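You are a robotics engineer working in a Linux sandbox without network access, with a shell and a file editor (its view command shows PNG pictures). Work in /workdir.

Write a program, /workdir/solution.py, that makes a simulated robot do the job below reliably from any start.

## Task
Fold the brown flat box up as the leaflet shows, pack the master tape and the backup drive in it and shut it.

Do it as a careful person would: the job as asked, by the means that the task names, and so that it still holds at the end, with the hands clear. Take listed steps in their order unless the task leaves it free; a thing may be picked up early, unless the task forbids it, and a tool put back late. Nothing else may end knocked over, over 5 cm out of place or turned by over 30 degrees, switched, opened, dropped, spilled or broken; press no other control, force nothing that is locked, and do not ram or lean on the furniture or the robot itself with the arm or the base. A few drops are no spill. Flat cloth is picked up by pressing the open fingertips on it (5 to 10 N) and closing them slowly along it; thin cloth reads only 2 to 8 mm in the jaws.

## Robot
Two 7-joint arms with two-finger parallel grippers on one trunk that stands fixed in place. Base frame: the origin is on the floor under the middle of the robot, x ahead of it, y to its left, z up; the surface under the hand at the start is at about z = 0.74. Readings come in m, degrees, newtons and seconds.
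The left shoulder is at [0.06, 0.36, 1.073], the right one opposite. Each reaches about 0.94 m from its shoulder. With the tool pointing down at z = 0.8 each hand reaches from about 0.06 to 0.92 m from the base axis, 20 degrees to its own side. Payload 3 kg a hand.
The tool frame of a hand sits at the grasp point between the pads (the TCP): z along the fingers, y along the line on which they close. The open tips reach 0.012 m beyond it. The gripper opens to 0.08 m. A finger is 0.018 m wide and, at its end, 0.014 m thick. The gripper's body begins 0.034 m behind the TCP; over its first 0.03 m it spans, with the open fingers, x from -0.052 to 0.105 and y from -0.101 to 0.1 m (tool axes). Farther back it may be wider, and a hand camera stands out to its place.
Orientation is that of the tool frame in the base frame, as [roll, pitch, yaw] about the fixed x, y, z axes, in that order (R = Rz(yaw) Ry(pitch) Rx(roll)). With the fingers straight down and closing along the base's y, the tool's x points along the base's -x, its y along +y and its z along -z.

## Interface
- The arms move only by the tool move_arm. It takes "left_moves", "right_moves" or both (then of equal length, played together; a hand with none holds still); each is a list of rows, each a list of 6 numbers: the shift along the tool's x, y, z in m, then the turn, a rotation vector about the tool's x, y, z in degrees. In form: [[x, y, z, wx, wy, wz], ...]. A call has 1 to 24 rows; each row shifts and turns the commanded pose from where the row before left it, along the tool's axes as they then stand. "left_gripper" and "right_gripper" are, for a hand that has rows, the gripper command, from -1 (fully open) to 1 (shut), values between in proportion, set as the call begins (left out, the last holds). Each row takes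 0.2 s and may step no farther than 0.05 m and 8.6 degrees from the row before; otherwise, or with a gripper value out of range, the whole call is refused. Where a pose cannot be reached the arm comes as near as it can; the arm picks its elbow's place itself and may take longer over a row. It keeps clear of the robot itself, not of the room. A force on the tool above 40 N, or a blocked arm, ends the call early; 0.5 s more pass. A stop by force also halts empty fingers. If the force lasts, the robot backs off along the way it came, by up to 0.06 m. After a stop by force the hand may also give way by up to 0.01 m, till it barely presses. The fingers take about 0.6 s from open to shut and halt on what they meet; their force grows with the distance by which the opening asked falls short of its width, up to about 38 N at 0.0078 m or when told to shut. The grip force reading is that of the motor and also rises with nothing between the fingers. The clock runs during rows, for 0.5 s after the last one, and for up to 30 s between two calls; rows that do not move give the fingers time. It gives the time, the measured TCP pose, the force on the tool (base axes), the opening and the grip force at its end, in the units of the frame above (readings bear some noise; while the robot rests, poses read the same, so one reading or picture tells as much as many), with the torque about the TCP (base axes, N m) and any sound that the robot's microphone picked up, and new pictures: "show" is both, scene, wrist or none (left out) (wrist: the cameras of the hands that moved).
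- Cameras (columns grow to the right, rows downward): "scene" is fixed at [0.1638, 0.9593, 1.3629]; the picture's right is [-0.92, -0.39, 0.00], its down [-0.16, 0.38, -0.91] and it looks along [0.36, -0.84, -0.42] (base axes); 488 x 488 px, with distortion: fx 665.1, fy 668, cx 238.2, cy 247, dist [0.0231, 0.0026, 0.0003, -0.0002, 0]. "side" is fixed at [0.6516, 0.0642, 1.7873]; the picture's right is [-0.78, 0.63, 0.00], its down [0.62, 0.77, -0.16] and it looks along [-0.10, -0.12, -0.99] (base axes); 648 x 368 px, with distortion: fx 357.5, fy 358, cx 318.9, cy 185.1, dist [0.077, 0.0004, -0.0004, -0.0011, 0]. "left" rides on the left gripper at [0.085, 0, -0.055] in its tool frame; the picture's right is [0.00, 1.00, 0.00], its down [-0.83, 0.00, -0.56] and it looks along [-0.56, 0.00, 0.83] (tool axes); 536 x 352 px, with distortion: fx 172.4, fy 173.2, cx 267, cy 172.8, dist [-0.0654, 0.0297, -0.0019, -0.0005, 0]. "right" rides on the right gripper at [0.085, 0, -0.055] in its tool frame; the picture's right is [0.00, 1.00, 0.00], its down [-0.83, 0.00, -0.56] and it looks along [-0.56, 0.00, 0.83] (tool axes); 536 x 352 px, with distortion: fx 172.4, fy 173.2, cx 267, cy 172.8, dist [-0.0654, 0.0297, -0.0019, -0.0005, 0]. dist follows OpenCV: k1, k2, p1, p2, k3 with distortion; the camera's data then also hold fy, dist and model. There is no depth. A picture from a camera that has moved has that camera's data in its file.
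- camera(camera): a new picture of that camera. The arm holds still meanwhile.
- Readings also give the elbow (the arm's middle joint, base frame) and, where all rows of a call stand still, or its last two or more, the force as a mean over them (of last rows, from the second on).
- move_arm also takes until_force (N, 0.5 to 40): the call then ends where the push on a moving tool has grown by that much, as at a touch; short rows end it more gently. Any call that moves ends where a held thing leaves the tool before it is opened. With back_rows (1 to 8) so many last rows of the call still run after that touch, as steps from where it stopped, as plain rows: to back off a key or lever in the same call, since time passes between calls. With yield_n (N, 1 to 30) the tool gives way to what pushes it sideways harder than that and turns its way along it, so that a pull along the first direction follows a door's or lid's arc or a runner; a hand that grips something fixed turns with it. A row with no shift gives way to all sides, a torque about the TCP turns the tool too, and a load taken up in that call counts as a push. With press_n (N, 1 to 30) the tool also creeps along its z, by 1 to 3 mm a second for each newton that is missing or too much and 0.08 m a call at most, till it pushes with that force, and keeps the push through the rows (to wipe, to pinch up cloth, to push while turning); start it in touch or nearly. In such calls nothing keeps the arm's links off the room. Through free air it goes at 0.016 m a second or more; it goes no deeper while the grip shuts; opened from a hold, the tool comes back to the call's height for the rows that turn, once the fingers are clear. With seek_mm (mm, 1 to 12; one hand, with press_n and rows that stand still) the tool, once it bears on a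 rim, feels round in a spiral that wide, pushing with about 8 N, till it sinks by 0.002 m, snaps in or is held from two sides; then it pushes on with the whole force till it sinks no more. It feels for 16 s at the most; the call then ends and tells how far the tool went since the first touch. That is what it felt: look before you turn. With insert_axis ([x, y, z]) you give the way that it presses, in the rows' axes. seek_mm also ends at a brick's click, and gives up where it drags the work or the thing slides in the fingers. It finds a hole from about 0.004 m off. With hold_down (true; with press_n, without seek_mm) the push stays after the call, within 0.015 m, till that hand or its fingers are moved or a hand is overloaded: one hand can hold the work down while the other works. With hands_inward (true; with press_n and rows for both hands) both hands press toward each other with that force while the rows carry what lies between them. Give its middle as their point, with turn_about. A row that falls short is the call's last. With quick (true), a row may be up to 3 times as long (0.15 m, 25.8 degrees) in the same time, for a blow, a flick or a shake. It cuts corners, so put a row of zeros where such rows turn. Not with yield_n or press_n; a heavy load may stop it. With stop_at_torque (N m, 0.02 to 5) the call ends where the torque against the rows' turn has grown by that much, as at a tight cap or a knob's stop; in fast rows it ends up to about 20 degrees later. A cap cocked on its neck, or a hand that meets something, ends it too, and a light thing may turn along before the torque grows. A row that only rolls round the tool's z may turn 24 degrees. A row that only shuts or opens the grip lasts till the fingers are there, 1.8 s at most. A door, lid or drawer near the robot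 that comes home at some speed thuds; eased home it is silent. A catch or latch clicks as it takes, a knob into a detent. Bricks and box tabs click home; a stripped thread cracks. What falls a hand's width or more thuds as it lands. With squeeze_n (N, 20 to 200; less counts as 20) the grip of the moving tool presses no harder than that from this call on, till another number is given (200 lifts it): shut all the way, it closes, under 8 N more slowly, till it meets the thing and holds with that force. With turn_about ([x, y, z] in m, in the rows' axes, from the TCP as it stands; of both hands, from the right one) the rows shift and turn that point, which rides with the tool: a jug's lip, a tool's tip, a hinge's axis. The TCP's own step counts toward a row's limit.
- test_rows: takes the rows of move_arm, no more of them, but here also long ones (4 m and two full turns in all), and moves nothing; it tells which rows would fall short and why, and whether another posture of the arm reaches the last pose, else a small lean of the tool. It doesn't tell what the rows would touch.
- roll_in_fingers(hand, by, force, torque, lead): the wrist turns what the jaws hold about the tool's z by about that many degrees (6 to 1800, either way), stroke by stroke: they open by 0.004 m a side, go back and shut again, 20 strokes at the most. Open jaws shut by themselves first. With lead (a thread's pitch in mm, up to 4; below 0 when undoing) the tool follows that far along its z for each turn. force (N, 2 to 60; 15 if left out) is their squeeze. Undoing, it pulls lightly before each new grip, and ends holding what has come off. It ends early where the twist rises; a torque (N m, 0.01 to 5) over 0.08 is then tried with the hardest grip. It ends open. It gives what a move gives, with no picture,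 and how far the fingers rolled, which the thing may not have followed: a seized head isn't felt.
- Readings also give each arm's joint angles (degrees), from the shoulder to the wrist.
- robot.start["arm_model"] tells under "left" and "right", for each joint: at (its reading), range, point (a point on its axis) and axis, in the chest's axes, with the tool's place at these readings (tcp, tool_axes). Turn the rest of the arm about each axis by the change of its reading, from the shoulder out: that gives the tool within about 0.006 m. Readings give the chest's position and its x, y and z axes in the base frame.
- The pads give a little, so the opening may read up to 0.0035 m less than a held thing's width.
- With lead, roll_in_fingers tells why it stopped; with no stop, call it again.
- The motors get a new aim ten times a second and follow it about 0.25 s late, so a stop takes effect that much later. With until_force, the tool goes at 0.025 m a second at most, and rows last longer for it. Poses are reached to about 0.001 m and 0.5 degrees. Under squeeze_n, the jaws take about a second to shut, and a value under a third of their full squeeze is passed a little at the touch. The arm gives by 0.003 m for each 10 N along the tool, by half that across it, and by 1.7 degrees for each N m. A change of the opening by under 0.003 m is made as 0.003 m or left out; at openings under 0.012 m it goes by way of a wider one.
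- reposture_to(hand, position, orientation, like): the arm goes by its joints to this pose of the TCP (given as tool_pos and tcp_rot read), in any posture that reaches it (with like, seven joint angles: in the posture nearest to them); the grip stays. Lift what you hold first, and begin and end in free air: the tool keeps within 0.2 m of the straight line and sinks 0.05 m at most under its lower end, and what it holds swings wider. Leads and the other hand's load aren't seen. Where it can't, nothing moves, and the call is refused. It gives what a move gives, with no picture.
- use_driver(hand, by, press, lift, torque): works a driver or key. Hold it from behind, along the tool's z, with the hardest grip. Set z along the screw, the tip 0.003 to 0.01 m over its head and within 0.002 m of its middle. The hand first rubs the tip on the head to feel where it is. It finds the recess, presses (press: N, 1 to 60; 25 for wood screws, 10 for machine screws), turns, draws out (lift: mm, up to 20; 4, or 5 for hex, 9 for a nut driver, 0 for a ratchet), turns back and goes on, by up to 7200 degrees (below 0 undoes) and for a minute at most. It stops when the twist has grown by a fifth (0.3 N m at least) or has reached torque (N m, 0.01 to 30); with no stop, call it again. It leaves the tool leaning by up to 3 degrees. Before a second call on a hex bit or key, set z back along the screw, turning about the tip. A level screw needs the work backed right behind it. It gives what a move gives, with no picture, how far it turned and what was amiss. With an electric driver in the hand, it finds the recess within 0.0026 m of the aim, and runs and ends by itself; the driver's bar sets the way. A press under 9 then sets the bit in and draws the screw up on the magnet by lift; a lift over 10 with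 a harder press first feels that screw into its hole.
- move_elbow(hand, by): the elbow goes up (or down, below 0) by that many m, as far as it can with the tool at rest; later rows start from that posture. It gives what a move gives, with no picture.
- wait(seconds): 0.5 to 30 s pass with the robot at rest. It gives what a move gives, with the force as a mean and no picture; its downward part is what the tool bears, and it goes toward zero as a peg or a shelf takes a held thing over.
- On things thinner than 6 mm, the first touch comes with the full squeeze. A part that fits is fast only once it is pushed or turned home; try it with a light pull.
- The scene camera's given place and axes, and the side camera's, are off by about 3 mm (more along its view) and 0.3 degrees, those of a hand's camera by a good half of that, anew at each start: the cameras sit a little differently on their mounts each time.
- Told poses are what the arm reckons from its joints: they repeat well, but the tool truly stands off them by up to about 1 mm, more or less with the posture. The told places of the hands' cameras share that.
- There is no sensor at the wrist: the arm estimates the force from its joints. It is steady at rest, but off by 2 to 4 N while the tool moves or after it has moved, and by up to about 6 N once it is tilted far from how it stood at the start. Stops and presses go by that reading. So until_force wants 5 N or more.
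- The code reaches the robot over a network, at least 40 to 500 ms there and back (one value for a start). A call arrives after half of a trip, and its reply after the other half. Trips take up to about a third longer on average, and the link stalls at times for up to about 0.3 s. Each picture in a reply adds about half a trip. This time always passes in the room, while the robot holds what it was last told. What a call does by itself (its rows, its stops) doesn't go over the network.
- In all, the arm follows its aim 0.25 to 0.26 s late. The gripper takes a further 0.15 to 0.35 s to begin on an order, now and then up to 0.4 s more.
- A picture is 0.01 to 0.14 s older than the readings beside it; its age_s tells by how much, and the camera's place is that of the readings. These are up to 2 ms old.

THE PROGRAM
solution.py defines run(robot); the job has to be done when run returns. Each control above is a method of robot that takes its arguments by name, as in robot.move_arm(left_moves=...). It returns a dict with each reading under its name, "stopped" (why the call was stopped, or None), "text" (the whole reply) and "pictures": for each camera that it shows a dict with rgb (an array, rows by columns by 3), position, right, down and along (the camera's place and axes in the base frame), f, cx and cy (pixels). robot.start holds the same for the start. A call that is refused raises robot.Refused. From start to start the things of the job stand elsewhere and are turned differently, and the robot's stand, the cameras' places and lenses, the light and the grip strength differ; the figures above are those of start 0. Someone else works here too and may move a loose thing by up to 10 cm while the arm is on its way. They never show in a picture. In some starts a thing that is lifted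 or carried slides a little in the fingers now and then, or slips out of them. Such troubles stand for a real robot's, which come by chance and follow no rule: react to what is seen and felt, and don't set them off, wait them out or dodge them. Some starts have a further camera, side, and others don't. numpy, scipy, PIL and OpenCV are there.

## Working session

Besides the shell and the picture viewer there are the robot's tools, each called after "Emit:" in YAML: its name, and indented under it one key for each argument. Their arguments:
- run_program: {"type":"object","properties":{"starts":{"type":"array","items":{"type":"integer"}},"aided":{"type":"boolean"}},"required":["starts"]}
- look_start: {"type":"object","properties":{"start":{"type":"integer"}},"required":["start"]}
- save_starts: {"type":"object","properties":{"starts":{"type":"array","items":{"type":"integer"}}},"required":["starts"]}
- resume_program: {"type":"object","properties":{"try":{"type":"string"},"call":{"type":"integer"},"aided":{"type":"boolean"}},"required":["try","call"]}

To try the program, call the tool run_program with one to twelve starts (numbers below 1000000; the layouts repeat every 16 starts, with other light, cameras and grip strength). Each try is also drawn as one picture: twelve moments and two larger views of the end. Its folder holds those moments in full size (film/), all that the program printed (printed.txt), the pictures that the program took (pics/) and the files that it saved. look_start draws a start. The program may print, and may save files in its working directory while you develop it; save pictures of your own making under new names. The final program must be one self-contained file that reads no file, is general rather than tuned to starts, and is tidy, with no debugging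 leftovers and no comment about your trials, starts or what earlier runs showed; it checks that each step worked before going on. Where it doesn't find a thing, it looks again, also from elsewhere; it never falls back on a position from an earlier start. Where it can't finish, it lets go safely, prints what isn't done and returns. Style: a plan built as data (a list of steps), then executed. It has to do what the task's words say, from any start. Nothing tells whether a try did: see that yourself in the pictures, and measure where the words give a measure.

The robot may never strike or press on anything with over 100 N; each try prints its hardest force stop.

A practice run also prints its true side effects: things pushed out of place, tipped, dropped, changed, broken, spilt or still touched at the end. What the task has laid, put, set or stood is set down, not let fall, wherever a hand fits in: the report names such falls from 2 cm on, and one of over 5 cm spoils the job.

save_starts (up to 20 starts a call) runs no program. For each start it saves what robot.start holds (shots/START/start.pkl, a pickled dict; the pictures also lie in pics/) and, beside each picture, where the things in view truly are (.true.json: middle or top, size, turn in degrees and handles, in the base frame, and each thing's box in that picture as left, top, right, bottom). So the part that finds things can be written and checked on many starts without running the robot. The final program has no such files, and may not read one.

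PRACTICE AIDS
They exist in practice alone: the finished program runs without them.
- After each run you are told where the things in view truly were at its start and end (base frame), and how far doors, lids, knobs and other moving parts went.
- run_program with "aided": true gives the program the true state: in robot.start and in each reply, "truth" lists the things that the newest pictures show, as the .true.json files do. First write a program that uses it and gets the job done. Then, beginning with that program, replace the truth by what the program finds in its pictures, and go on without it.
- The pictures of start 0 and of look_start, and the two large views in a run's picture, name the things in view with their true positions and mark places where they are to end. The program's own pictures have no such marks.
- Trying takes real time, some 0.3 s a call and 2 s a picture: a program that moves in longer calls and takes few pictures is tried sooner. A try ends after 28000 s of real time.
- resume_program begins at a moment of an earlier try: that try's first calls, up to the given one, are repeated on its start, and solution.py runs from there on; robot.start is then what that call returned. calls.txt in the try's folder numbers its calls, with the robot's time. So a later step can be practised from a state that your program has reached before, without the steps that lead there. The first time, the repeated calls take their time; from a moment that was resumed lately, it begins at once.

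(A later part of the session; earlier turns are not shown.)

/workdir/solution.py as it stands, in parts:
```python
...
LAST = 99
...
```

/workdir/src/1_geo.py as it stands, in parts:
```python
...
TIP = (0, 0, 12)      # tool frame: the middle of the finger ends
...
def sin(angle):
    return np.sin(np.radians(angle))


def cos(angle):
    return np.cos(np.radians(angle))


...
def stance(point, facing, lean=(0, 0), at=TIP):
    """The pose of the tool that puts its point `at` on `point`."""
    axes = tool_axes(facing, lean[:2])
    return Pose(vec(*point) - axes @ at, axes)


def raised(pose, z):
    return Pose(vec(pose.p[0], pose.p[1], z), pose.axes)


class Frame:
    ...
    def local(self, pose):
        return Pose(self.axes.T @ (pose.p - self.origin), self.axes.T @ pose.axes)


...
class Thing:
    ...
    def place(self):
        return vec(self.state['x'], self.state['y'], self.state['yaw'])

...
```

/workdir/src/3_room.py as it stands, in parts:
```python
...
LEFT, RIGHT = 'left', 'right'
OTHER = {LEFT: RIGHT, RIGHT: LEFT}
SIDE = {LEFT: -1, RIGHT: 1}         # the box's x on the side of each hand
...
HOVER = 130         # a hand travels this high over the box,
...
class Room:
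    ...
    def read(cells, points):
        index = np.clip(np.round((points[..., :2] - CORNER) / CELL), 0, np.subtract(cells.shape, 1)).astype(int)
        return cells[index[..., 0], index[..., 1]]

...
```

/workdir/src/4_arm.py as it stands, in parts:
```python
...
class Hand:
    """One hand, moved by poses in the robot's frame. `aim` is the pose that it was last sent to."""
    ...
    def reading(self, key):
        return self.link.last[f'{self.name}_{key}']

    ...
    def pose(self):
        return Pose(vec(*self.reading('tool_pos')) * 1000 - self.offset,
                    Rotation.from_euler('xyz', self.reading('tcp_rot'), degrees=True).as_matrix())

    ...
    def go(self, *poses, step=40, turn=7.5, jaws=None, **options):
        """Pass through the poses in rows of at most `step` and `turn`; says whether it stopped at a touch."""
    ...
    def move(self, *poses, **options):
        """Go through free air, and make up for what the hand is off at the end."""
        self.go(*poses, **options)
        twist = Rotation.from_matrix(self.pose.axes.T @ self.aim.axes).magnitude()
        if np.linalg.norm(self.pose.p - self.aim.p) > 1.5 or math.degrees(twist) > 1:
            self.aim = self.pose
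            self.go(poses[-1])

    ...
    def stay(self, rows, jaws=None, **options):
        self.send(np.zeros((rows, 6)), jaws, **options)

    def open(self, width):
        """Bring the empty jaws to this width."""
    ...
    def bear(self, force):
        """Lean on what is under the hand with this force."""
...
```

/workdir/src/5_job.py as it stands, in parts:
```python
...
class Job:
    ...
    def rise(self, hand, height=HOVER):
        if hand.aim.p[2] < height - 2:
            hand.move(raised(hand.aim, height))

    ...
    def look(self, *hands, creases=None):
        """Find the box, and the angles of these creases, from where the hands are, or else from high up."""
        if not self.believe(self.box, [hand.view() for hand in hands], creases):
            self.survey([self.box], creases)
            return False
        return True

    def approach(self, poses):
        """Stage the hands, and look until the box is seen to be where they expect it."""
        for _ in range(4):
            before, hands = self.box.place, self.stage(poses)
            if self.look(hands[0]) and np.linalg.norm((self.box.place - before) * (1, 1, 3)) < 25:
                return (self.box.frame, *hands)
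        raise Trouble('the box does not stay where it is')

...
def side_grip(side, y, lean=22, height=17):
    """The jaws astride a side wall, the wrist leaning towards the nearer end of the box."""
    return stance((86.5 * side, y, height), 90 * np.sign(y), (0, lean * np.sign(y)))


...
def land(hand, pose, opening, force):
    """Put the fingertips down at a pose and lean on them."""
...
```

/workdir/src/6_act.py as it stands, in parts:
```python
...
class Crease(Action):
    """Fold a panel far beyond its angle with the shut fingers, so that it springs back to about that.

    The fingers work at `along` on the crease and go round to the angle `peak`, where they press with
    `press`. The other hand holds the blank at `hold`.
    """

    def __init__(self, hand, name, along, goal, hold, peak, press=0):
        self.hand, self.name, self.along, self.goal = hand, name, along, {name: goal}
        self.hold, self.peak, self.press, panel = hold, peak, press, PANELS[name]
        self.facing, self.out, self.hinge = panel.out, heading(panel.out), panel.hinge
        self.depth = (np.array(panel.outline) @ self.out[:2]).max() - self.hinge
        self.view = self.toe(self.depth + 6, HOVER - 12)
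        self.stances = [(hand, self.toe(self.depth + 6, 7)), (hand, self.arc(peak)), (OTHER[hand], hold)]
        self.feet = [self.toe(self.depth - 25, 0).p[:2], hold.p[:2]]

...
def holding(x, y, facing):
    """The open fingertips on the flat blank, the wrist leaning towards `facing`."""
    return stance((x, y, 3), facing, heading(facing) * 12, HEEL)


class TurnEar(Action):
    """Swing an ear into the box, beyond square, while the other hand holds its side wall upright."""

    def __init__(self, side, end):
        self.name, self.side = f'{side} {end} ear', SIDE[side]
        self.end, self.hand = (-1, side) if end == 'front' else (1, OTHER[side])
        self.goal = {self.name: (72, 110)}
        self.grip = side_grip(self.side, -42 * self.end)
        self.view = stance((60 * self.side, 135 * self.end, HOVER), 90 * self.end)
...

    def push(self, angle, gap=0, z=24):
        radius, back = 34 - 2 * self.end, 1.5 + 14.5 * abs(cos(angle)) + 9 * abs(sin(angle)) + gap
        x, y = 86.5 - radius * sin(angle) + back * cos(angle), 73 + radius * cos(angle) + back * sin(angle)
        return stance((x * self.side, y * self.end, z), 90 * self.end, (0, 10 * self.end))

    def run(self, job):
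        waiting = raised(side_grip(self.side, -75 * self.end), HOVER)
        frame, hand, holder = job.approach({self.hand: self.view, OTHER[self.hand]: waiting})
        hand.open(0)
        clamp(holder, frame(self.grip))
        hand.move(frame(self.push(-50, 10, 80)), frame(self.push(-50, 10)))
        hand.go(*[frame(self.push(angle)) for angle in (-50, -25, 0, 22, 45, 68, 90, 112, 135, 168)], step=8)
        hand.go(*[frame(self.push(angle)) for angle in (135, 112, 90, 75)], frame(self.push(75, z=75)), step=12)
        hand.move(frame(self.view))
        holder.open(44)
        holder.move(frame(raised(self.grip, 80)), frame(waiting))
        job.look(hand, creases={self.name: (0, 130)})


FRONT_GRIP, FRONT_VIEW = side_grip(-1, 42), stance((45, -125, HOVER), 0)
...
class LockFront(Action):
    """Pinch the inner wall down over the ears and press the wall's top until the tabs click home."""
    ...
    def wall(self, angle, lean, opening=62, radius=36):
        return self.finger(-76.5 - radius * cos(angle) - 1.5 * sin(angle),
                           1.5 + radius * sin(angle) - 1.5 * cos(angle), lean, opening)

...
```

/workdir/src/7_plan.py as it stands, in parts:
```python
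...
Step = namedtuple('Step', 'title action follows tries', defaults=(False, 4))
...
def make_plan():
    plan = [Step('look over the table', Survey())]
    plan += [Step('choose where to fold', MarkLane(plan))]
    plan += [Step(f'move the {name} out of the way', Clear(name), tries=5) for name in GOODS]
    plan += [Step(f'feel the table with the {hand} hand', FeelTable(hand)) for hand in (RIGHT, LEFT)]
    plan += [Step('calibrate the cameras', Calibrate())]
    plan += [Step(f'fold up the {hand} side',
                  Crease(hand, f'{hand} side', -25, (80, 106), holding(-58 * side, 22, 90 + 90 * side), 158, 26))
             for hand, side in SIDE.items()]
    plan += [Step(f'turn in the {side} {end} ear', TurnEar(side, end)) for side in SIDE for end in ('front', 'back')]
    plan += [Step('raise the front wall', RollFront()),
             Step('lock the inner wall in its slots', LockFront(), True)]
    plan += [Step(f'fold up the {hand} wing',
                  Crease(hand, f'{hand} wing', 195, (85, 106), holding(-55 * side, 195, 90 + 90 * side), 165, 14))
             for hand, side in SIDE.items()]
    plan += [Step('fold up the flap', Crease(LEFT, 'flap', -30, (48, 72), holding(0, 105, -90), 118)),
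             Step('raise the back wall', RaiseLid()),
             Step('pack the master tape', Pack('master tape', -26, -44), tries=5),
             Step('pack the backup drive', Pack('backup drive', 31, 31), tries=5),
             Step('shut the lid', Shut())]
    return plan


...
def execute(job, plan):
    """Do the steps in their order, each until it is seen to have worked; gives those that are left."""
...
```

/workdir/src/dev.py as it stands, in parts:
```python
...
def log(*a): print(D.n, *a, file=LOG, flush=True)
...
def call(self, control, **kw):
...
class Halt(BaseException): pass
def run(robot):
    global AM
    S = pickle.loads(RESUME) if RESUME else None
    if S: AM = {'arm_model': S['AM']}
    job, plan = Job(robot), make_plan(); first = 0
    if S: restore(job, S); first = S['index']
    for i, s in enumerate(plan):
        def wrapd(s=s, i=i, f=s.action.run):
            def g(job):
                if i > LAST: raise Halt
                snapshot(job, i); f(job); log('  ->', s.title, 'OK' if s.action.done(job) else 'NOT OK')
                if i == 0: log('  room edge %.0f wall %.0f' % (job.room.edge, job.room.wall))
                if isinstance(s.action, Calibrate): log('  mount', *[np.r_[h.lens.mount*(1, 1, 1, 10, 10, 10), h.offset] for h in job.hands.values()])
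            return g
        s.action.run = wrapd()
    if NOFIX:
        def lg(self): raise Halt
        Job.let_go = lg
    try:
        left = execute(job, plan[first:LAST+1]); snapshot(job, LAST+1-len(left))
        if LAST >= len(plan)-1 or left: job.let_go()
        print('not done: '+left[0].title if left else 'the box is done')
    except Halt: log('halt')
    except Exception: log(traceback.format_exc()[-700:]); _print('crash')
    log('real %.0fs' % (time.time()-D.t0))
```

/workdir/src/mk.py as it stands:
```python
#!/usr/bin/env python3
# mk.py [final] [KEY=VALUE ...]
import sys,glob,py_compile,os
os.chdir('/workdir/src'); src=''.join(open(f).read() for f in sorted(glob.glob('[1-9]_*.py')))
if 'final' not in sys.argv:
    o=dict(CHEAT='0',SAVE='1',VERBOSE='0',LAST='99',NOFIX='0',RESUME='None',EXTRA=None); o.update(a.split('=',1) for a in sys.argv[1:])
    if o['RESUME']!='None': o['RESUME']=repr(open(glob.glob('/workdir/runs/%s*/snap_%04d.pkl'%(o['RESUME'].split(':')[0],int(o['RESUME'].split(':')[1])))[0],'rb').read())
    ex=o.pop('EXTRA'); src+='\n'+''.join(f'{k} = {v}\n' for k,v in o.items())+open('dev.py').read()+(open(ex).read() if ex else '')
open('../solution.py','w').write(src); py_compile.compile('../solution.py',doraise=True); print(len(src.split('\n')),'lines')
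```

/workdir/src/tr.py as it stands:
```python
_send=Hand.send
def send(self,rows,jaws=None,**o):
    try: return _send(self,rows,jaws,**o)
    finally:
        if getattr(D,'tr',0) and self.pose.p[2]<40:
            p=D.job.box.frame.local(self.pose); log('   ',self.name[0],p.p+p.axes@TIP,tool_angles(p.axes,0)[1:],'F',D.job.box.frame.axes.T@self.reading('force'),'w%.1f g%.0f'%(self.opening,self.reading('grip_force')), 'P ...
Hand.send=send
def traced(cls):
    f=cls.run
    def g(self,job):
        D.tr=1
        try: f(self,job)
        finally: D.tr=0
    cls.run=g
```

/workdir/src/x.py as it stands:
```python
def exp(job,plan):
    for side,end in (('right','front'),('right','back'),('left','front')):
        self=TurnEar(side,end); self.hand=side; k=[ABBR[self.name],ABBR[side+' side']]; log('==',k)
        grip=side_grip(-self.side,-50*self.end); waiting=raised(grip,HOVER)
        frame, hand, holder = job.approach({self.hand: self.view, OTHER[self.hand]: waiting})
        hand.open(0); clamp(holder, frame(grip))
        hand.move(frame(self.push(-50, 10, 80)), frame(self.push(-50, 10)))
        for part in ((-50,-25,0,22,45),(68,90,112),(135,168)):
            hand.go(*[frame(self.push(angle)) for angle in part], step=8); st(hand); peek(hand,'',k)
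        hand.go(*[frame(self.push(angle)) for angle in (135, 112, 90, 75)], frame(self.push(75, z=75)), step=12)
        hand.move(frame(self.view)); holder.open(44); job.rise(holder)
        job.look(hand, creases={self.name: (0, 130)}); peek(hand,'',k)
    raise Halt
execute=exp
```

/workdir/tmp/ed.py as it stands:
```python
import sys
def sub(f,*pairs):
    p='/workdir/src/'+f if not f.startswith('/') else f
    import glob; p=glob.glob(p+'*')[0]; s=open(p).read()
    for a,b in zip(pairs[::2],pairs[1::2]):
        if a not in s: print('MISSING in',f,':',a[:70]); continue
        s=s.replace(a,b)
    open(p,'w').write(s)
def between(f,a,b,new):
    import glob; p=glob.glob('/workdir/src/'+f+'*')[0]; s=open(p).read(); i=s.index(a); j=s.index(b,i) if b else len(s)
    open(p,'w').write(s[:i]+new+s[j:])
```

```bash
cd /workdir/tmp; cat > e3.py <<'EOF'
from ed import *
between('6_','class TurnEar','    def push','''class FoldSide(Crease):
    """Fold up a side wall. On the way down its ears meet the blank, and stay bent back."""

    def __init__(self, hand):
        hold = holding(-58 * SIDE[hand], 22, 90 + 90 * SIDE[hand])
        super().__init__(hand, f'{hand} side', -25, (76, 106), hold, 158, 26)
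        self.leaves = {f'{hand} {end} ear': -39 for end in ('front', 'back')}


class TurnEar(Action):
    """Swing an ear into the box, beyond square, while the other hand holds the opposite wall."""

    def __init__(self, hand, end):
        self.name, self.hand, self.side, self.end = f'{hand} {end} ear', hand, SIDE[hand], -1 if end == 'front' else 1
        self.goal = {self.name: (72, 110)}
        self.grip = side_grip(-self.side, -42 * self.end)
        self.view = stance((60 * self.side, 135 * self.end, HOVER), 90 * self.end)
        self.stances = [(hand, self.push(-50, 10)), (hand, self.push(168)), (hand, self.view), (OTHER[hand], self.grip)]
        self.feet = [(0, 10)]

''')
sub('6_',"""        waiting = raised(side_grip(self.side, -75 * self.end), HOVER)
        frame, hand, holder = job.approach({self.hand: self.view, OTHER[self.hand]: waiting})
""","""        frame, hand, holder = job.approach({self.hand: self.view, OTHER[self.hand]: raised(self.grip, HOVER)})
""","        holder.move(frame(raised(self.grip, 80)), frame(waiting))\n","        job.rise(holder)\n",
"""    `press`. The other hand holds the blank at `hold`.
    \"\"\"
""","""    `press`. The other hand holds the blank at `hold`.
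    \"\"\"
    leaves = {}     # the angles at which other creases end up
""","""        job.rise(holder)
        job.look(hand, creases={self.name: (0, 125)})""","""        job.rise(holder)
        job.box.state.update(self.leaves)
        job.look(hand, creases={self.name: (0, 125)})""")
between('7_',"    plan += [Step(f'fold up the {hand} side'","    plan += [Step('raise the front","""    plan += [Step(f'fold up the {hand} side', FoldSide(hand)) for hand in SIDE]
    plan += [Step(f'turn in the {hand} {end} ear', TurnEar(hand, end)) for hand in (RIGHT, LEFT) for end in ('front', 'back')]
""")
EOF
python3 e3.py; cd ../src; cp tr.py x.py; cat >> x.py <<'EOF'
traced(RollFront)
_r=restore
def restore(job,S):
    _r(job,S)
    for k in job.box.state:
        if 'ear' in k and job.box.state[k]==0: job.box.state[k]=-39
EOF
./mk.py RESUME=073:118 EXTRA=x.py LAST=14 NOFIX=1
```

```text
1617 lines
```

Emit:
resume_program:
  try: "074_start7"
  call: 118
  aided: true

```text
start 7: the program ran to its end; ended at 522 s after 168 calls; force stops 0; side effects: masters box front is still touched; masters box roll is still touched; masters box inner is still touched; picture: runs/075_start7/film.png
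truly, at the start (base frame, m): brown flat box middle [0.533, -0.047, 0.741], turned -93.0 degrees; master tape middle [0.555, 0.146, 0.748], turned -15.0 degrees; brown flat box inside top [0.535, -0.047, 0.743], turned -93.0 degrees; backup drive middle [0.78, 0.147, 0.749], turned -132.0 degrees; brown flat box right back ear middle [0.624, -0.16, 0.741], turned to 0.0 degrees (shut 90.0, open 0.0); brown flat box right lid wing middle [0.721, -0.156, 0.741], turned to 0.0 degrees (shut 90.0, open 0.0); brown flat box right side middle [0.527, -0.155, 0.741], turned to 0.0 degrees (shut 90.0, open 0.0); brown flat box back wall middle [0.631, -0.052, 0.741], turned to -0.0 degrees (shut 90.0, open 0.0); brown flat box lid middle [0.724, -0.058, 0.741], turned to 0.0 degrees (shut 90.0, open 0.0); purple strip knob middle [0.508, 0.328, 0.749], turned -110.0 degrees; brown strip knob middle [0.568, 0.276, 0.749], turned -80.0 degrees; brown flat box right front ear middle [0.426, -0.149, 0.741], turned to -0.0 degrees (shut 90.0, open 0.0); orange fader cap middle [0.568, 0.328, 0.748], turned -105.0 degrees; brown strip knob middle [0.508, 0.38, 0.749], turned -125.0 degrees; brown flat box lid flap middle [0.812, -0.063, 0.741], turned to 0.0 degrees (shut 90.0, open 0.0); red key cap middle [0.568, 0.38, 0.747], turned -78.0 degrees
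truly, at the end (base frame, m): brown flat box middle [0.576, -0.034, 0.742], turned -89.0 degrees; master tape middle [0.49, 0.231, 0.748], turned 90.0 degrees; brown flat box inside top [0.578, -0.034, 0.743], turned -89.0 degrees; backup drive middle [0.779, 0.238, 0.749], turned -90.0 degrees; brown flat box right front ear middle [0.503, -0.094, 0.763], turned to 88.3 degrees (shut 90.0, open 0.0); brown flat box inner wall middle [0.503, -0.035, 0.784], turned to 87.0 degrees (shut 90.0, open 0.0); brown flat box wall top middle [0.481, -0.036, 0.783], turned to 36.4 degrees (shut 90.0, open 0.0); brown flat box front wall middle [0.49, -0.035, 0.761], turned to 63.3 degrees (shut 90.0, open 0.0); brown flat box right side middle [0.578, -0.12, 0.763], turned to 90.8 degrees (shut 90.0, open 0.0); brown flat box left front ear middle [0.502, 0.024, 0.763], turned to 88.3 degrees (shut 90.0, open 0.0); brown flat box left side middle [0.575, 0.052, 0.763], turned to 90.7 degrees (shut 90.0, open 0.0); brown flat box right back ear middle [0.654, -0.095, 0.763], turned to 82.4 degrees (shut 90.0, open 0.0); brown flat box left back ear middle [0.652, 0.029, 0.763], turned to 81.4 degrees (shut 90.0, open 0.0); brown flat box back wall middle [0.675, -0.033, 0.742], turned to 0.0 degrees (shut 90.0, open 0.0); brown strip knob middle [0.568, 0.276, 0.749], turned -80.0 degrees; yellow key cap middle [0.628, 0.276, 0.747], turned -78.0 degrees
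truly, parts that move: brown flat box right back ear turns from 90 (shut) to 0 (open) degrees: 0 at the start, -40.3 to 162.7 on the way, 82.4 at the end; brown flat box right lid wing turns from 90 (shut) to 0 (open) degrees: 0 at the start, 0 to 0 on the way, 0 at the end; brown flat box right side turns from 90 (shut) to 0 (open) degrees: 0 at the start, 0 to 90.8 on the way, 90.8 at the end; brown flat box back wall turns from 90 (shut) to 0 (open) degrees: -0 at the start, -1 to 0.1 on the way, 0 at the end; brown flat box lid turns from 90 (shut) to 0 (open) degrees: 0 at the start, -0.2 to 0.1 on the way, -0 at the end; brown flat box right front ear turns from 90 (shut) to 0 (open) degrees: -0 at the start, -40.2 to 159.7 on the way, 88.3 at the end; brown flat box lid flap turns from 90 (shut) to 0 (open) degrees: 0 at the start, 0 to 0 on the way, 0 at the end; brown flat box left side turns from 90 (shut) to 0 (open) degrees: 87.7 at the start, 80.2 to 90.9 on the way, 90.7 at the end
  the right jaws are held up
```

```bash
cd /workdir; ./L
```

```text
== runs/075_start7
118 ## turn in the right front ear [215s]
126 see box 1 [535 -48 -93] q0.83 err [-0.1 -1.2 -0.2] 
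138 see box 1 [535 -50 -93] q0.84 err [-0.9 -0.7 0.4] RFE 84/81 
138 -> turn in the right front ear OK
138 ## turn in the right back ear [252s]
138 place [535.1 -49.7 -92.6] [43 -21.4 99 95.2] -> [490 -30 -90] [58.6 22.6 99 90 ] [31 35 -67 -19]
141 see box 1 [536 -48 -93] q0.88 err [0.3 0.5 -0.1] 
150 see box 1 [493 -33 -91] q0.88 err [-0.1 1.1 -0.2] 
157 see box 1 [491 -34 -91] q0.86 err [-2 0 -0.1] 
168 see box 1 [491 -34 -91] q0.85 err [-2 -0 0.1] RBE 83/83 
168 -> turn in the right back ear OK
168 ## turn in the left front ear [313s]
175 see box 1 [489 -32 -91] q0.77 err [-4.1 1.5 -0.5] 
188 see box 1 [490 -31 -92] q0.75 err [-4 2.1 0.1] LFE 88/81 
188 -> turn in the left front ear OK
188 ## turn in the left back ear [348s]
195 see box 1 [493 -30 -92] q0.77 err [-1.4 2.9 -0.2] 
205 see box 1 [491 -29 -93] q0.80 err [-3.8 2.4 -0.8] LBE 84/82 
205 -> turn in the left back ear OK
205 ## raise the front wall [385s]
205 place [491.2 -28.6 -92.8] [-32 -63 -0.9 99 ] -> [580 -30 -90] [55.8 25 86 60.1] [52]
208 see box 1 [495 -29 -93] q0.72 err [-0.1 2.1 -1 ] 
218 see box 1 [576 -31 -91] q0.69 err [1.6 3.1 -1.1] 
222 see box 1 [574 -31 -90] q0.78 err [0.1 2.7 -0.3] 
225 l [-85.8 41.9 16.6] [0.1 22 ] F [-2.3 0.2 2.4] w44.1 g0 
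226 l [-86.8 41.8 17 ] [0.1 21.9] F [-1.4 0.3 3.4] w2.8 g33 
227 l [-86.9 41.8 17 ] [0.1 21.9] F [-1.5 0.6 3.3] w2.8 g33 
228 r [-34.3 -183.4 0.4] [-0.2 0 ] F [-0.9 -0.9 2 ] w0.0 g26 
229 r [-35.4 -174.7 -0.2] [-0.1 0.1] F [3.7 -15.3 12.7] w0.0 g26 
232 r [-35 -184.5 3.5] [0 -12] F [-1.2 -1.3 2.2] w0.0 g26 
234 r [-34.9 -100.8 18.5] [-0 -0.1] F [-0.4 -2.5 4.6] w0.0 g26 
237 l [-86.4 41.6 16.9] [-0 22.2] F [-2.4 0.6 3 ] w44.4 g0 
239 see box 1 [572 -31 -90] q0.75 err [-3.1 1.6 0.3] FW 37/19 WT 0/69 IW 107/8 
239 -> raise the front wall OK
239 ## lock the inner wall in its slots [454s]
241 see box 1 [572 -31 -90] q0.75 err [-3 1.6 0.4] FW 37/19 WT 0/69 IW 107/8 
286 ## the right jaws are held up [522s]
286 halt
286 real 231s
```

```bash
cd /workdir/src; cat > x.py <<'EOF'
_send=Hand.send
def send(self,rows,jaws=None,**o):
    try: return _send(self,rows,jaws,**o)
    finally:
        if getattr(D,'tr',0) and self.pose.p[2]<85:
            self.link.call('camera', camera=RIGHT); T=D.truth['box']
            p=D.job.box.frame.local(self.pose); log('   ',self.name[0],(p.p+p.axes@TIP).round(),'F',(D.job.box.frame.axes.T@self.reading('force')).round(),'w%.1f g%.0f'%(self.opening,self.reading('grip_force')),'|',*['%.0f'%T[k] for k in ('front wall','wall top','inner wall','left front ear','right front ear')])
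Hand.send=send
D.tr=1
EOF
./mk.py RESUME=075:239 EXTRA=x.py LAST=14 NOFIX=1 SAVE=0
```

```text
1605 lines
```

Emit:
resume_program:
  try: "075_start7"
  call: 239
  aided: true

```text
start 7: the program ran to its end; ended at 454 s after 0 calls; force stops 0; side effects: none; picture: runs/076_start7/film.png
truly, at the start (base frame, m): brown flat box middle [0.533, -0.047, 0.741], turned -93.0 degrees; master tape middle [0.555, 0.146, 0.748], turned -15.0 degrees; brown flat box inside top [0.535, -0.047, 0.743], turned -93.0 degrees; backup drive middle [0.78, 0.147, 0.749], turned -132.0 degrees; brown flat box right back ear middle [0.624, -0.16, 0.741], turned to 0.0 degrees (shut 90.0, open 0.0); brown flat box right lid wing middle [0.721, -0.156, 0.741], turned to 0.0 degrees (shut 90.0, open 0.0); brown flat box right side middle [0.527, -0.155, 0.741], turned to 0.0 degrees (shut 90.0, open 0.0); brown flat box back wall middle [0.631, -0.052, 0.741], turned to -0.0 degrees (shut 90.0, open 0.0); brown flat box lid middle [0.724, -0.058, 0.741], turned to 0.0 degrees (shut 90.0, open 0.0); purple strip knob middle [0.508, 0.328, 0.749], turned -110.0 degrees; brown strip knob middle [0.568, 0.276, 0.749], turned -80.0 degrees; brown flat box right front ear middle [0.426, -0.149, 0.741], turned to -0.0 degrees (shut 90.0, open 0.0); orange fader cap middle [0.568, 0.328, 0.748], turned -105.0 degrees; brown strip knob middle [0.508, 0.38, 0.749], turned -125.0 degrees; brown flat box lid flap middle [0.812, -0.063, 0.741], turned to 0.0 degrees (shut 90.0, open 0.0); red key cap middle [0.568, 0.38, 0.747], turned -78.0 degrees
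truly, at the end (base frame, m): brown flat box middle [0.575, -0.033, 0.742], turned -90.0 degrees; master tape middle [0.49, 0.231, 0.748], turned 90.0 degrees; brown flat box inside top [0.577, -0.033, 0.743], turned -90.0 degrees; backup drive middle [0.779, 0.238, 0.749], turned -90.0 degrees; brown flat box inner wall middle [0.46, -0.033, 0.783], turned to 7.9 degrees (shut 90.0, open 0.0); brown flat box left back ear middle [0.652, 0.03, 0.764], turned to 81.5 degrees (shut 90.0, open 0.0); brown flat box left side middle [0.575, 0.054, 0.763], turned to 88.5 degrees (shut 90.0, open 0.0); brown flat box right front ear middle [0.498, -0.094, 0.765], turned to 81.5 degrees (shut 90.0, open 0.0); brown flat box wall top middle [0.458, -0.033, 0.759], turned to 69.3 degrees (shut 90.0, open 0.0); brown flat box front wall middle [0.478, -0.033, 0.749], turned to 19.0 degrees (shut 90.0, open 0.0); brown flat box back wall middle [0.673, -0.032, 0.742], turned to -0.1 degrees (shut 90.0, open 0.0); brown flat box left front ear middle [0.498, 0.028, 0.764], turned to 81.4 degrees (shut 90.0, open 0.0); brown flat box right side middle [0.575, -0.12, 0.763], turned to 86.6 degrees (shut 90.0, open 0.0); brown flat box right back ear middle [0.651, -0.096, 0.764], turned to 82.5 degrees (shut 90.0, open 0.0); brown flat box left lid wing middle [0.769, 0.066, 0.742], turned to 0.2 degrees (shut 90.0, open 0.0); brown flat box lid middle [0.766, -0.032, 0.741], turned to 0.1 degrees (shut 90.0, open 0.0)
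truly, parts that move: brown flat box right back ear turns from 90 (shut) to 0 (open) degrees: 0 at the start, -40.3 to 162.7 on the way, 82.5 at the end; brown flat box right lid wing turns from 90 (shut) to 0 (open) degrees: 0 at the start, 0 to 0 on the way, 0 at the end; brown flat box right side turns from 90 (shut) to 0 (open) degrees: 0 at the start, 0 to 90.3 on the way, 86.6 at the end; brown flat box back wall turns from 90 (shut) to 0 (open) degrees: -0 at the start, -1 to 0.1 on the way, -0.1 at the end; brown flat box lid turns from 90 (shut) to 0 (open) degrees: 0 at the start, -0.2 to 0.1 on the way, 0.1 at the end; brown flat box right front ear turns from 90 (shut) to 0 (open) degrees: -0 at the start, -40.2 to 159.7 on the way, 81.5 at the end; brown flat box lid flap turns from 90 (shut) to 0 (open) degrees: 0 at the start, 0 to 0 on the way, 0 at the end; brown flat box left side turns from 90 (shut) to 0 (open) degrees: 87.7 at the start, 80.2 to 90.2 on the way, 88.5 at the end
crash
```

```bash
cd /workdir; ./L
```

```text
== runs/076_start7
239 Traceback (most recent call last):
 File "solution.py", line 1590, in run
 left = execute(job, plan[first:LAST+1]); snapshot(job, LAST+1-len(left))
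 File "solution.py", line 1453, in execute
 if step.follows and not plan[index - 1].action.done(job):
 ~~~~^^^^^^^^^^^
IndexError: list index out of range
239 real 155s
```

```bash
cd /workdir/src; python3 - <<'EOF'
s=open('dev.py').read()
s=s.replace("left = execute(job, plan[first:LAST+1])","left = execute(job, plan[:LAST+1])").replace("        s.action.run = wrapd()\n","        s.action.run = wrapd()\n        if i < first: s.action.done = lambda job: True\n")
open('dev.py','w').write(s)
EOF
./mk.py RESUME=075:239 EXTRA=x.py LAST=14 NOFIX=1 SAVE=0
```

```text
1606 lines
```

Emit:
resume_program:
  try: "075_start7"
  call: 239
  aided: true

```text
start 7: the program ran to its end; ended at 478 s after 27 calls; force stops 0; side effects: masters box front is still touched; masters box left side is still touched; masters box inner is still touched; picture: runs/077_start7/film.png
truly, at the start (base frame, m): brown flat box middle [0.533, -0.047, 0.741], turned -93.0 degrees; master tape middle [0.555, 0.146, 0.748], turned -15.0 degrees; brown flat box inside top [0.535, -0.047, 0.743], turned -93.0 degrees; backup drive middle [0.78, 0.147, 0.749], turned -132.0 degrees; brown flat box right back ear middle [0.624, -0.16, 0.741], turned to 0.0 degrees (shut 90.0, open 0.0); brown flat box right lid wing middle [0.721, -0.156, 0.741], turned to 0.0 degrees (shut 90.0, open 0.0); brown flat box right side middle [0.527, -0.155, 0.741], turned to 0.0 degrees (shut 90.0, open 0.0); brown flat box back wall middle [0.631, -0.052, 0.741], turned to -0.0 degrees (shut 90.0, open 0.0); brown flat box lid middle [0.724, -0.058, 0.741], turned to 0.0 degrees (shut 90.0, open 0.0); purple strip knob middle [0.508, 0.328, 0.749], turned -110.0 degrees; brown strip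 knob middle [0.568, 0.276, 0.749], turned -80.0 degrees; brown flat box right front ear middle [0.426, -0.149, 0.741], turned to -0.0 degrees (shut 90.0, open 0.0); orange fader cap middle [0.568, 0.328, 0.748], turned -105.0 degrees; brown strip knob middle [0.508, 0.38, 0.749], turned -125.0 degrees; brown flat box lid flap middle [0.812, -0.063, 0.741], turned to 0.0 degrees (shut 90.0, open 0.0); red key cap middle [0.568, 0.38, 0.747], turned -78.0 degrees
truly, at the end (base frame, m): brown flat box middle [0.586, -0.031, 0.743], turned -87.0 degrees; master tape middle [0.49, 0.231, 0.748], turned 90.0 degrees; brown flat box inside top [0.588, -0.031, 0.744], turned -87.0 degrees; backup drive middle [0.779, 0.238, 0.749], turned -90.0 degrees; brown flat box right front ear middle [0.513, -0.097, 0.766], turned to 83.7 degrees (shut 90.0, open 0.0); brown flat box left back ear middle [0.659, 0.036, 0.765], turned to 81.4 degrees (shut 90.0, open 0.0); brown flat box wall top middle [0.488, -0.036, 0.78], turned to 73.1 degrees (shut 90.0, open 0.0); brown flat box left side middle [0.581, 0.056, 0.764], turned to 89.8 degrees (shut 90.0, open 0.0); brown flat box inner wall middle [0.505, -0.035, 0.797], turned to 7.5 degrees (shut 90.0, open 0.0); brown flat box front wall middle [0.497, -0.036, 0.759], turned to 56.5 degrees (shut 90.0, open 0.0); brown flat box right side middle [0.591, -0.119, 0.764], turned to 84.3 degrees (shut 90.0, open 0.0); brown flat box left front ear middle [0.508, 0.025, 0.763], turned to 87.4 degrees (shut 90.0, open 0.0); brown flat box back wall middle [0.684, -0.025, 0.744], turned to -1.1 degrees (shut 90.0, open 0.0); brown flat box left lid wing middle [0.774, 0.079, 0.743], turned to 0.2 degrees (shut 90.0, open 0.0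); brown flat box right back ear middle [0.666, -0.091, 0.768], turned to 82.4 degrees (shut 90.0, open 0.0); brown flat box lid middle [0.777, -0.02, 0.743], turned to -0.3 degrees (shut 90.0, open 0.0)
truly, parts that move: brown flat box right back ear turns from 90 (shut) to 0 (open) degrees: 0 at the start, 0 to 82.5 on the way, 82.4 at the end; brown flat box right lid wing turns from 90 (shut) to 0 (open) degrees: 0 at the start, 0 to 0 on the way, 0 at the end; brown flat box right side turns from 90 (shut) to 0 (open) degrees: 0 at the start, 0 to 90.6 on the way, 84.3 at the end; brown flat box back wall turns from 90 (shut) to 0 (open) degrees: -0 at the start, -1.1 to -0 on the way, -1.1 at the end; brown flat box lid turns from 90 (shut) to 0 (open) degrees: 0 at the start, -0.3 to 0.1 on the way, -0.3 at the end; brown flat box right front ear turns from 90 (shut) to 0 (open) degrees: -0 at the start, -0 to 87.5 on the way, 83.7 at the end; brown flat box lid flap turns from 90 (shut) to 0 (open) degrees: 0 at the start, 0 to 0 on the way, 0 at the end; brown flat box inner wall turns from 90 (shut) to 0 (open) degrees: 7.9 at the start, 7.5 to 16.9 on the way, 7.5 at the end
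  the right hand stopped in row 2 (right hand): the held thing left the tool; th
```

```bash
cd /workdir; ./L
```

```text
== runs/077_start7
239 ## lock the inner wall in its slots [454s]
241 see box 1 [572 -32 -90] q0.74 err [-3.2 1.2 0.4] FW 37/19 WT 0/69 IW 107/8 
244 l [-87 42 17] F [-1 1 3] w44.4 g0 | 19 69 8 81 82
246 l [-87 42 17] F [-2 1 2] w2.8 g33 | 19 69 8 81 81
248 l [-87 42 17] F [-2 1 2] w2.8 g33 | 19 69 8 81 81
250 r [45 -120 25] F [-2 -1 -0] w62.3 g0 | 19 69 8 81 81
252 r [45 -59 60] F [2 -9 10] w62.3 g0 | 66 69 8 88 86
254 r [45 -69 53] F [4 -11 10] w62.6 g1 | 49 69 8 87 83
256 r [45 -69 53] F [3 -10 11] w49.3 g31 | 58 68 8 88 84
258 r [45 -67 43] F [3 -13 11] w49.0 g32 | 53 92 12 87 83
260 r [45 -67 43] F [2 -12 10] w49.0 g31 | 53 92 12 87 83
262 r [45 -68 35] F [4 -7 18] w48.6 g30 | 50 98 17 88 88
264 r [45 -68 35] F [4 -7 18] w48.3 g29 | 50 99 17 88 88
265 STOP stopped in row 2 (right hand): the held thing left the tool; the
266 r [45 -73 28] F [2 -3 1] w26.6 g3 | 56 73 8 87 84
266 ## the right hand stopped in row 2 (right hand): the held thing left the tool; the commande [478s]
266 halt
266 real 27s
```

```bash
cd /workdir/tmp; cat > e4.py <<'EOF'
from ed import *
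between('6_','class LockFront','def on_lid','''class LockFront(Action):
    """Pinch the inner wall down over the ears and press the wall's top until the tabs click home."""
    goal = {'front wall': (84, 95), 'wall top': (75, 100)}
    feet = [(-50, -80), (45, -73)]
    hold, thumb = stance((-40, 97, 3), 180), stance((-50, -73, 52), 180, (-15, 0))

    def __init__(self):
        self.stances = [(RIGHT, self.finger(-146, 12, 30)), (RIGHT, self.wall(86, 45)), (LEFT, self.hold),
                        (LEFT, self.thumb)]

    @staticmethod
    def finger(y, z, lean, opening=62):
        """The right hand with the tip of its outer finger at this place."""
        return stance((45, y, z), 0, (0, -lean), (0, opening / 2, 12))

    def wall(self, angle, lean, opening=62, radius=36):
        return self.finger(-76.5 - radius * cos(angle) - 1.5 * sin(angle),
                           1.5 + radius * sin(angle) - 1.5 * cos(angle), lean, opening)

    def pinch(self, frame, hand):
        """The outer finger raises the front wall; the inner one sweeps the inner wall down towards it."""
        hand.move(frame(self.finger(-146, HOVER - 30, 30)), frame(self.finger(-146, 9, 30)))
        path = [self.finger(-120, 9, 30)] + [self.wall(*a) for a in ((27, 30), (40, 33), (55, 37), (70, 41), (88, 45))]
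        hand.go(*map(frame, path), step=7)
        for lean, opening, radius in ((45, 54, 36), (43, 47, 36), (38, 40, 35), (20, 34, 32), (6, 27, 27),
                                      (0, 20, 22), (0, 13, 17)):
            hand.go(frame(self.wall(88, lean, opening, radius)), step=2.5, turn=4, jaws=opening)
        hand.go(frame(stance((45, -73, 19), 0)), step=3, jaws=0, squeeze_n=20)
        hand.stay(4)

    def run(self, job):
        frame, hand, holder = job.approach({RIGHT: FRONT_VIEW, LEFT: raised(self.hold, HOVER)})
        hand.open(62)
        land(holder, frame(self.hold), 80, 27)
        self.pinch(frame, hand)
        job.rise(holder, 110)
        holder.move(frame(raised(self.thumb, 110)), jaws=0)
        land(holder, frame(self.thumb), 0, 30)
        clicks = job.link.clicks
        for _ in range(6):
            hand.stay(4, 13.5)
            holder.bear(33)
            hand.stay(5, 0, squeeze_n=20)
            if job.link.clicks >= clicks + 2:
                break
        hand.stay(4, 13.5)
        holder.move(frame(raised(self.thumb, 90)), frame(stance((-150, 0, HOVER), 180)))
        hand.stay(4, 30)
        hand.move(raised(hand.aim, 90), frame(FRONT_VIEW))
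        job.box.state.update({'front wall': 89, 'wall top': 88, 'inner wall': 92})
        job.look(hand, creases={'front wall': (45, 90)})
        if job.box.state['front wall'] < 84:
            job.box.state['wall top'] = 35


''')
EOF
python3 e4.py; cd ../src; cp x.py tr2.py; ./mk.py RESUME=075:239 EXTRA=x.py LAST=14 NOFIX=1 SAVE=0
```

```text
1610 lines
```

Emit:
resume_program:
  try: "075_start7"
  call: 239
  aided: true

```text
start 7: the program ran to its end; ended at 483 s after 32 calls; force stops 1, the hardest at 43 N; side effects: masters box is still touched; masters box inner is still touched; masters box lid is still touched; picture: runs/078_start7/film.png
truly, at the start (base frame, m): brown flat box middle [0.533, -0.047, 0.741], turned -93.0 degrees; master tape middle [0.555, 0.146, 0.748], turned -15.0 degrees; brown flat box inside top [0.535, -0.047, 0.743], turned -93.0 degrees; backup drive middle [0.78, 0.147, 0.749], turned -132.0 degrees; brown flat box right back ear middle [0.624, -0.16, 0.741], turned to 0.0 degrees (shut 90.0, open 0.0); brown flat box right lid wing middle [0.721, -0.156, 0.741], turned to 0.0 degrees (shut 90.0, open 0.0); brown flat box right side middle [0.527, -0.155, 0.741], turned to 0.0 degrees (shut 90.0, open 0.0); brown flat box back wall middle [0.631, -0.052, 0.741], turned to -0.0 degrees (shut 90.0, open 0.0); brown flat box lid middle [0.724, -0.058, 0.741], turned to 0.0 degrees (shut 90.0, open 0.0); purple strip knob middle [0.508, 0.328, 0.749], turned -110.0 degrees; brown strip knob middle [0.568, 0.276, 0.749], turned -80.0 degrees; brown flat box right front ear middle [0.426, -0.149, 0.741], turned to -0.0 degrees (shut 90.0, open 0.0); orange fader cap middle [0.568, 0.328, 0.748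], turned -105.0 degrees; brown strip knob middle [0.508, 0.38, 0.749], turned -125.0 degrees; brown flat box lid flap middle [0.812, -0.063, 0.741], turned to 0.0 degrees (shut 90.0, open 0.0); red key cap middle [0.568, 0.38, 0.747], turned -78.0 degrees
truly, at the end (base frame, m): brown flat box middle [0.585, -0.033, 0.741], turned -89.0 degrees; master tape middle [0.49, 0.231, 0.748], turned 90.0 degrees; brown flat box inside top [0.587, -0.033, 0.743], turned -89.0 degrees; backup drive middle [0.779, 0.238, 0.749], turned -90.0 degrees; brown flat box left back ear middle [0.661, 0.031, 0.763], turned to 81.4 degrees (shut 90.0, open 0.0); brown flat box right front ear middle [0.512, -0.093, 0.763], turned to 88.3 degrees (shut 90.0, open 0.0); brown flat box back wall middle [0.683, -0.032, 0.741], turned to 0.0 degrees (shut 90.0, open 0.0); brown flat box wall top middle [0.495, -0.034, 0.782], turned to 96.4 degrees (shut 90.0, open 0.0); brown flat box inner wall middle [0.52, -0.034, 0.785], turned to 12.1 degrees (shut 90.0, open 0.0); brown flat box front wall middle [0.5, -0.034, 0.762], turned to 67.4 degrees (shut 90.0, open 0.0); brown flat box right side middle [0.586, -0.119, 0.763], turned to 90.1 degrees (shut 90.0, open 0.0); brown flat box left side middle [0.584, 0.054, 0.763], turned to 90.1 degrees (shut 90.0, open 0.0); brown flat box right back ear middle [0.662, -0.094, 0.763], turned to 82.4 degrees (shut 90.0, open 0.0); brown flat box left front ear middle [0.51, 0.026, 0.763], turned to 88.3 degrees (shut 90.0, open 0.0); brown flat box lid middle [0.776, -0.03, 0.741], turned to -0.0 degrees (shut 90.0, open 0.0); brown flat box left lid wing middle [0.778, 0.068, 0.742], turned to 0.2 degrees (shut 90.0, open 0.0)
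truly, parts that move: brown flat box right back ear turns from 90 (shut) to 0 (open) degrees: 0 at the start, 0 to 82.5 on the way, 82.4 at the end; brown flat box right lid wing turns from 90 (shut) to 0 (open) degrees: 0 at the start, 0 to 0 on the way, 0 at the end; brown flat box right side turns from 90 (shut) to 0 (open) degrees: 0 at the start, 0 to 90.1 on the way, 90.1 at the end; brown flat box back wall turns from 90 (shut) to 0 (open) degrees: -0 at the start, -0.1 to -0 on the way, 0 at the end; brown flat box lid turns from 90 (shut) to 0 (open) degrees: 0 at the start, 0 to 0.1 on the way, -0 at the end; brown flat box right front ear turns from 90 (shut) to 0 (open) degrees: -0 at the start, -0 to 88.7 on the way, 88.3 at the end; brown flat box lid flap turns from 90 (shut) to 0 (open) degrees: 0 at the start, 0 to 0 on the way, 0 at the end; brown flat box inner wall turns from 90 (shut) to 0 (open) degrees: 7.9 at the start, 7.8 to 12.1 on the way, 12.1 at the end
  the right hand stopped in row 3 (right hand): the force on the tool passed its
```

```bash
cd /workdir; ./L | head -70
```

```text
== runs/078_start7
239 ## lock the inner wall in its slots [454s]
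241 see box 1 [572 -32 -90] q0.74 err [-3.3 1.1 0.3] FW 37/19 WT 0/69 IW 107/8 
245 l [-40 97 11] F [0 0 2] w80.1 g0 | 19 69 8 81 82
247 l [-40 98 4] F [-1 1 2] w80.1 g0 | 19 69 8 81 82
249 l [-39 98 3] F [-3 -2 13] w79.4 g0 | 19 69 8 81 81
251 l [-39 98 3] F [-5 -5 22] w79.4 g0 | 19 69 8 81 81
253 l [-39 98 3] F [-6 -6 24] w79.4 g0 | 19 69 8 81 81
255 l [-39 98 3] F [-7 -7 26] w79.4 g0 | 19 69 8 81 81
257 r [45 -120 25] F [-2 -2 4] w62.3 g0 | 19 69 8 81 81
259 r [45 -62 64] F [2 -9 13] w61.9 g0 | 74 69 8 87 87
261 r [45 -64 61] F [5 -8 14] w52.8 g0 | 75 69 8 87 87
263 r [45 -66 58] F [2 -6 15] w46.5 g0 | 76 69 8 87 87
265 r [46 -67 54] F [3 -10 16] w39.5 g0 | 75 69 8 87 87
267 r [45 -67 48] F [6 -9 21] w33.6 g0 | 74 82 9 87 87
269 r [45 -68 44] F [8 -11 37] w26.9 g1 | 76 94 11 89 89
270 STOP stopped in row 3 (right hand): the force on the tool passed its 
271 r [45 -67 45] F [-2 -3 9] w19.9 g0 | 67 96 12 88 88
271 ## the right hand stopped in row 3 (right hand): the force on the tool passed its limit at [483s]
271 halt
271 real 35s
```

```bash
cd /workdir/tmp; cat > e5.py <<'EOF'
from ed import *
sub('6_',"""frame(self.finger(-146, 9, 30)))
        path = [self.finger(-120, 9, 30)] + [self.wall(*a) for a in ((27, 30), (40, 33), (55, 37), (70, 41), (88, 45))]
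        hand.go(*map(frame, path), step=7)
        for lean, opening, radius in ((45, 54, 36), (43, 47, 36), (38, 40, 35), (20, 34, 32), (6, 27, 27),
                                      (0, 20, 22), (0, 13, 17)):
            hand.go(frame(self.wall(88, lean, opening, radius)), step=2.5, turn=4, jaws=opening)
""","""frame(self.finger(-135, 7, 24)))
        hand.go(frame(self.finger(-109, 7, 24)), step=7)
        path = [self.finger(-104, 19, 28)] + [self.wall(*a) for a in ((55, 35), (70, 41), (87, 45))]
        hand.go(*map(frame, path), step=7)
        for lean, opening, radius in ((45, 54, 34), (43, 47, 35), (38, 40, 35), (20, 34, 32), (6, 27, 27),
                                      (0, 20, 22), (0, 13, 17)):
            hand.go(frame(self.wall(87, lean, opening, radius)), step=2.5, turn=4, jaws=opening)
""","radius=36","radius=33","self.finger(-146, HOVER - 30, 30)","self.finger(-135, HOVER - 30, 24)")
EOF
python3 e5.py; cd ../src; sed -i "s/'right front ear')\])/'right front ear')],'|%d %d %d'%(T['x'],T['y'],T['yaw']))/" tr2.py; cp tr2.py x.py;  ./mk.py RESUME=075:239 EXTRA=x.py LAST=14 NOFIX=1 SAVE=0
```

```text
1611 lines
```

Emit:
resume_program:
  try: "075_start7"
  call: 239
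  aided: true

```text
start 7: the program ran to its end; ended at 473 s after 20 calls; force stops 1, the hardest at 40 N; side effects: masters box is still touched; masters box lid is still touched; masters box right front ear is still touched; picture: runs/079_start7/film.png
truly, at the start (base frame, m): brown flat box middle [0.533, -0.047, 0.741], turned -93.0 degrees; master tape middle [0.555, 0.146, 0.748], turned -15.0 degrees; brown flat box inside top [0.535, -0.047, 0.743], turned -93.0 degrees; backup drive middle [0.78, 0.147, 0.749], turned -132.0 degrees; brown flat box right back ear middle [0.624, -0.16, 0.741], turned to 0.0 degrees (shut 90.0, open 0.0); brown flat box right lid wing middle [0.721, -0.156, 0.741], turned to 0.0 degrees (shut 90.0, open 0.0); brown flat box right side middle [0.527, -0.155, 0.741], turned to 0.0 degrees (shut 90.0, open 0.0); brown flat box back wall middle [0.631, -0.052, 0.741], turned to -0.0 degrees (shut 90.0, open 0.0); brown flat box lid middle [0.724, -0.058, 0.741], turned to 0.0 degrees (shut 90.0, open 0.0); purple strip knob middle [0.508, 0.328, 0.749], turned -110.0 degrees; brown strip knob middle [0.568, 0.276, 0.749], turned -80.0 degrees; brown flat box right front ear middle [0.426, -0.149, 0.741], turned to -0.0 degrees (shut 90.0, open 0.0); orange fader cap middle [0.568, 0.328, 0.748], turned -105.0 degrees; brown strip knob middle [0.508, 0.38, 0.749], turned -125.0 degrees; brown flat box lid flap middle [0.812, -0.063, 0.741], turned to 0.0 degrees (shut 90.0, open 0.0); red key cap middle [0.568, 0.38, 0.747], turned -78.0 degrees
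truly, at the end (base frame, m): brown flat box middle [0.58, -0.036, 0.741], turned -90.0 degrees; master tape middle [0.49, 0.231, 0.748], turned 90.0 degrees; brown flat box inside top [0.582, -0.036, 0.743], turned -90.0 degrees; backup drive middle [0.779, 0.238, 0.749], turned -90.0 degrees; brown flat box left back ear middle [0.657, 0.028, 0.764], turned to 81.5 degrees (shut 90.0, open 0.0); brown flat box inner wall middle [0.46, -0.037, 0.778], turned to 7.8 degrees (shut 90.0, open 0.0); brown flat box wall top middle [0.461, -0.037, 0.753], turned to 69.0 degrees (shut 90.0, open 0.0); brown flat box back wall middle [0.679, -0.035, 0.741], turned to -0.0 degrees (shut 90.0, open 0.0); brown flat box right front ear middle [0.504, -0.096, 0.763], turned to 82.6 degrees (shut 90.0, open 0.0); brown flat box front wall middle [0.482, -0.037, 0.746], turned to 11.3 degrees (shut 90.0, open 0.0); brown flat box left side middle [0.58, 0.051, 0.763], turned to 88.4 degrees (shut 90.0, open 0.0); brown flat box right back ear middle [0.657, -0.097, 0.763], turned to 82.5 degrees (shut 90.0, open 0.0); brown flat box lid middle [0.772, -0.035, 0.741], turned to 0.0 degrees (shut 90.0, open 0.0); brown flat box left front ear middle [0.503, 0.024, 0.764], turned to 81.4 degrees (shut 90.0, open 0.0); brown flat box left lid wing middle [0.774, 0.064, 0.742], turned to 0.2 degrees (shut 90.0, open 0.0); brown flat box right side middle [0.581, -0.122, 0.763], turned to 90.5 degrees (shut 90.0, open 0.0)
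truly, parts that move: brown flat box right back ear turns from 90 (shut) to 0 (open) degrees: 0 at the start, 0 to 82.5 on the way, 82.5 at the end; brown flat box right lid wing turns from 90 (shut) to 0 (open) degrees: 0 at the start, 0 to 0 on the way, 0 at the end; brown flat box right side turns from 90 (shut) to 0 (open) degrees: 0 at the start, 0 to 92.2 on the way, 90.5 at the end; brown flat box back wall turns from 90 (shut) to 0 (open) degrees: -0 at the start, -0.1 to -0 on the way, -0 at the end; brown flat box lid turns from 90 (shut) to 0 (open) degrees: 0 at the start, 0 to 0.1 on the way, 0 at the end; brown flat box right front ear turns from 90 (shut) to 0 (open) degrees: -0 at the start, -0 to 82.6 on the way, 82.6 at the end; brown flat box lid flap turns from 90 (shut) to 0 (open) degrees: 0 at the start, 0 to 0 on the way, 0 at the end; brown flat box inner wall turns from 90 (shut) to 0 (open) degrees: 7.9 at the start, 7.8 to 7.9 on the way, 7.8 at the end
  the right hand stopped in row 3 (right hand): the force on the tool passed its
```

```bash
cd /workdir; ./L 254 | head -50
```

```text
== runs/079_start7
255 r [43 -107 26] F [-4 -1 18] w63.3 g3 | 4 69 8 81 81 |576 -34 -90
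257 r [43 -108 25] F [-6 -5 33] w64.0 g5 | 0 69 8 81 81 |576 -34 -90
258 STOP stopped in row 3 (right hand): the force on the tool passed its 
259 r [42 -107 25] F [-2 -1 2] w62.3 g0 | 11 69 8 81 82 |580 -36 -90
259 ## the right hand stopped in row 3 (right hand): the force on the tool passed its limit at [472s]
259 halt
259 real 16s
```

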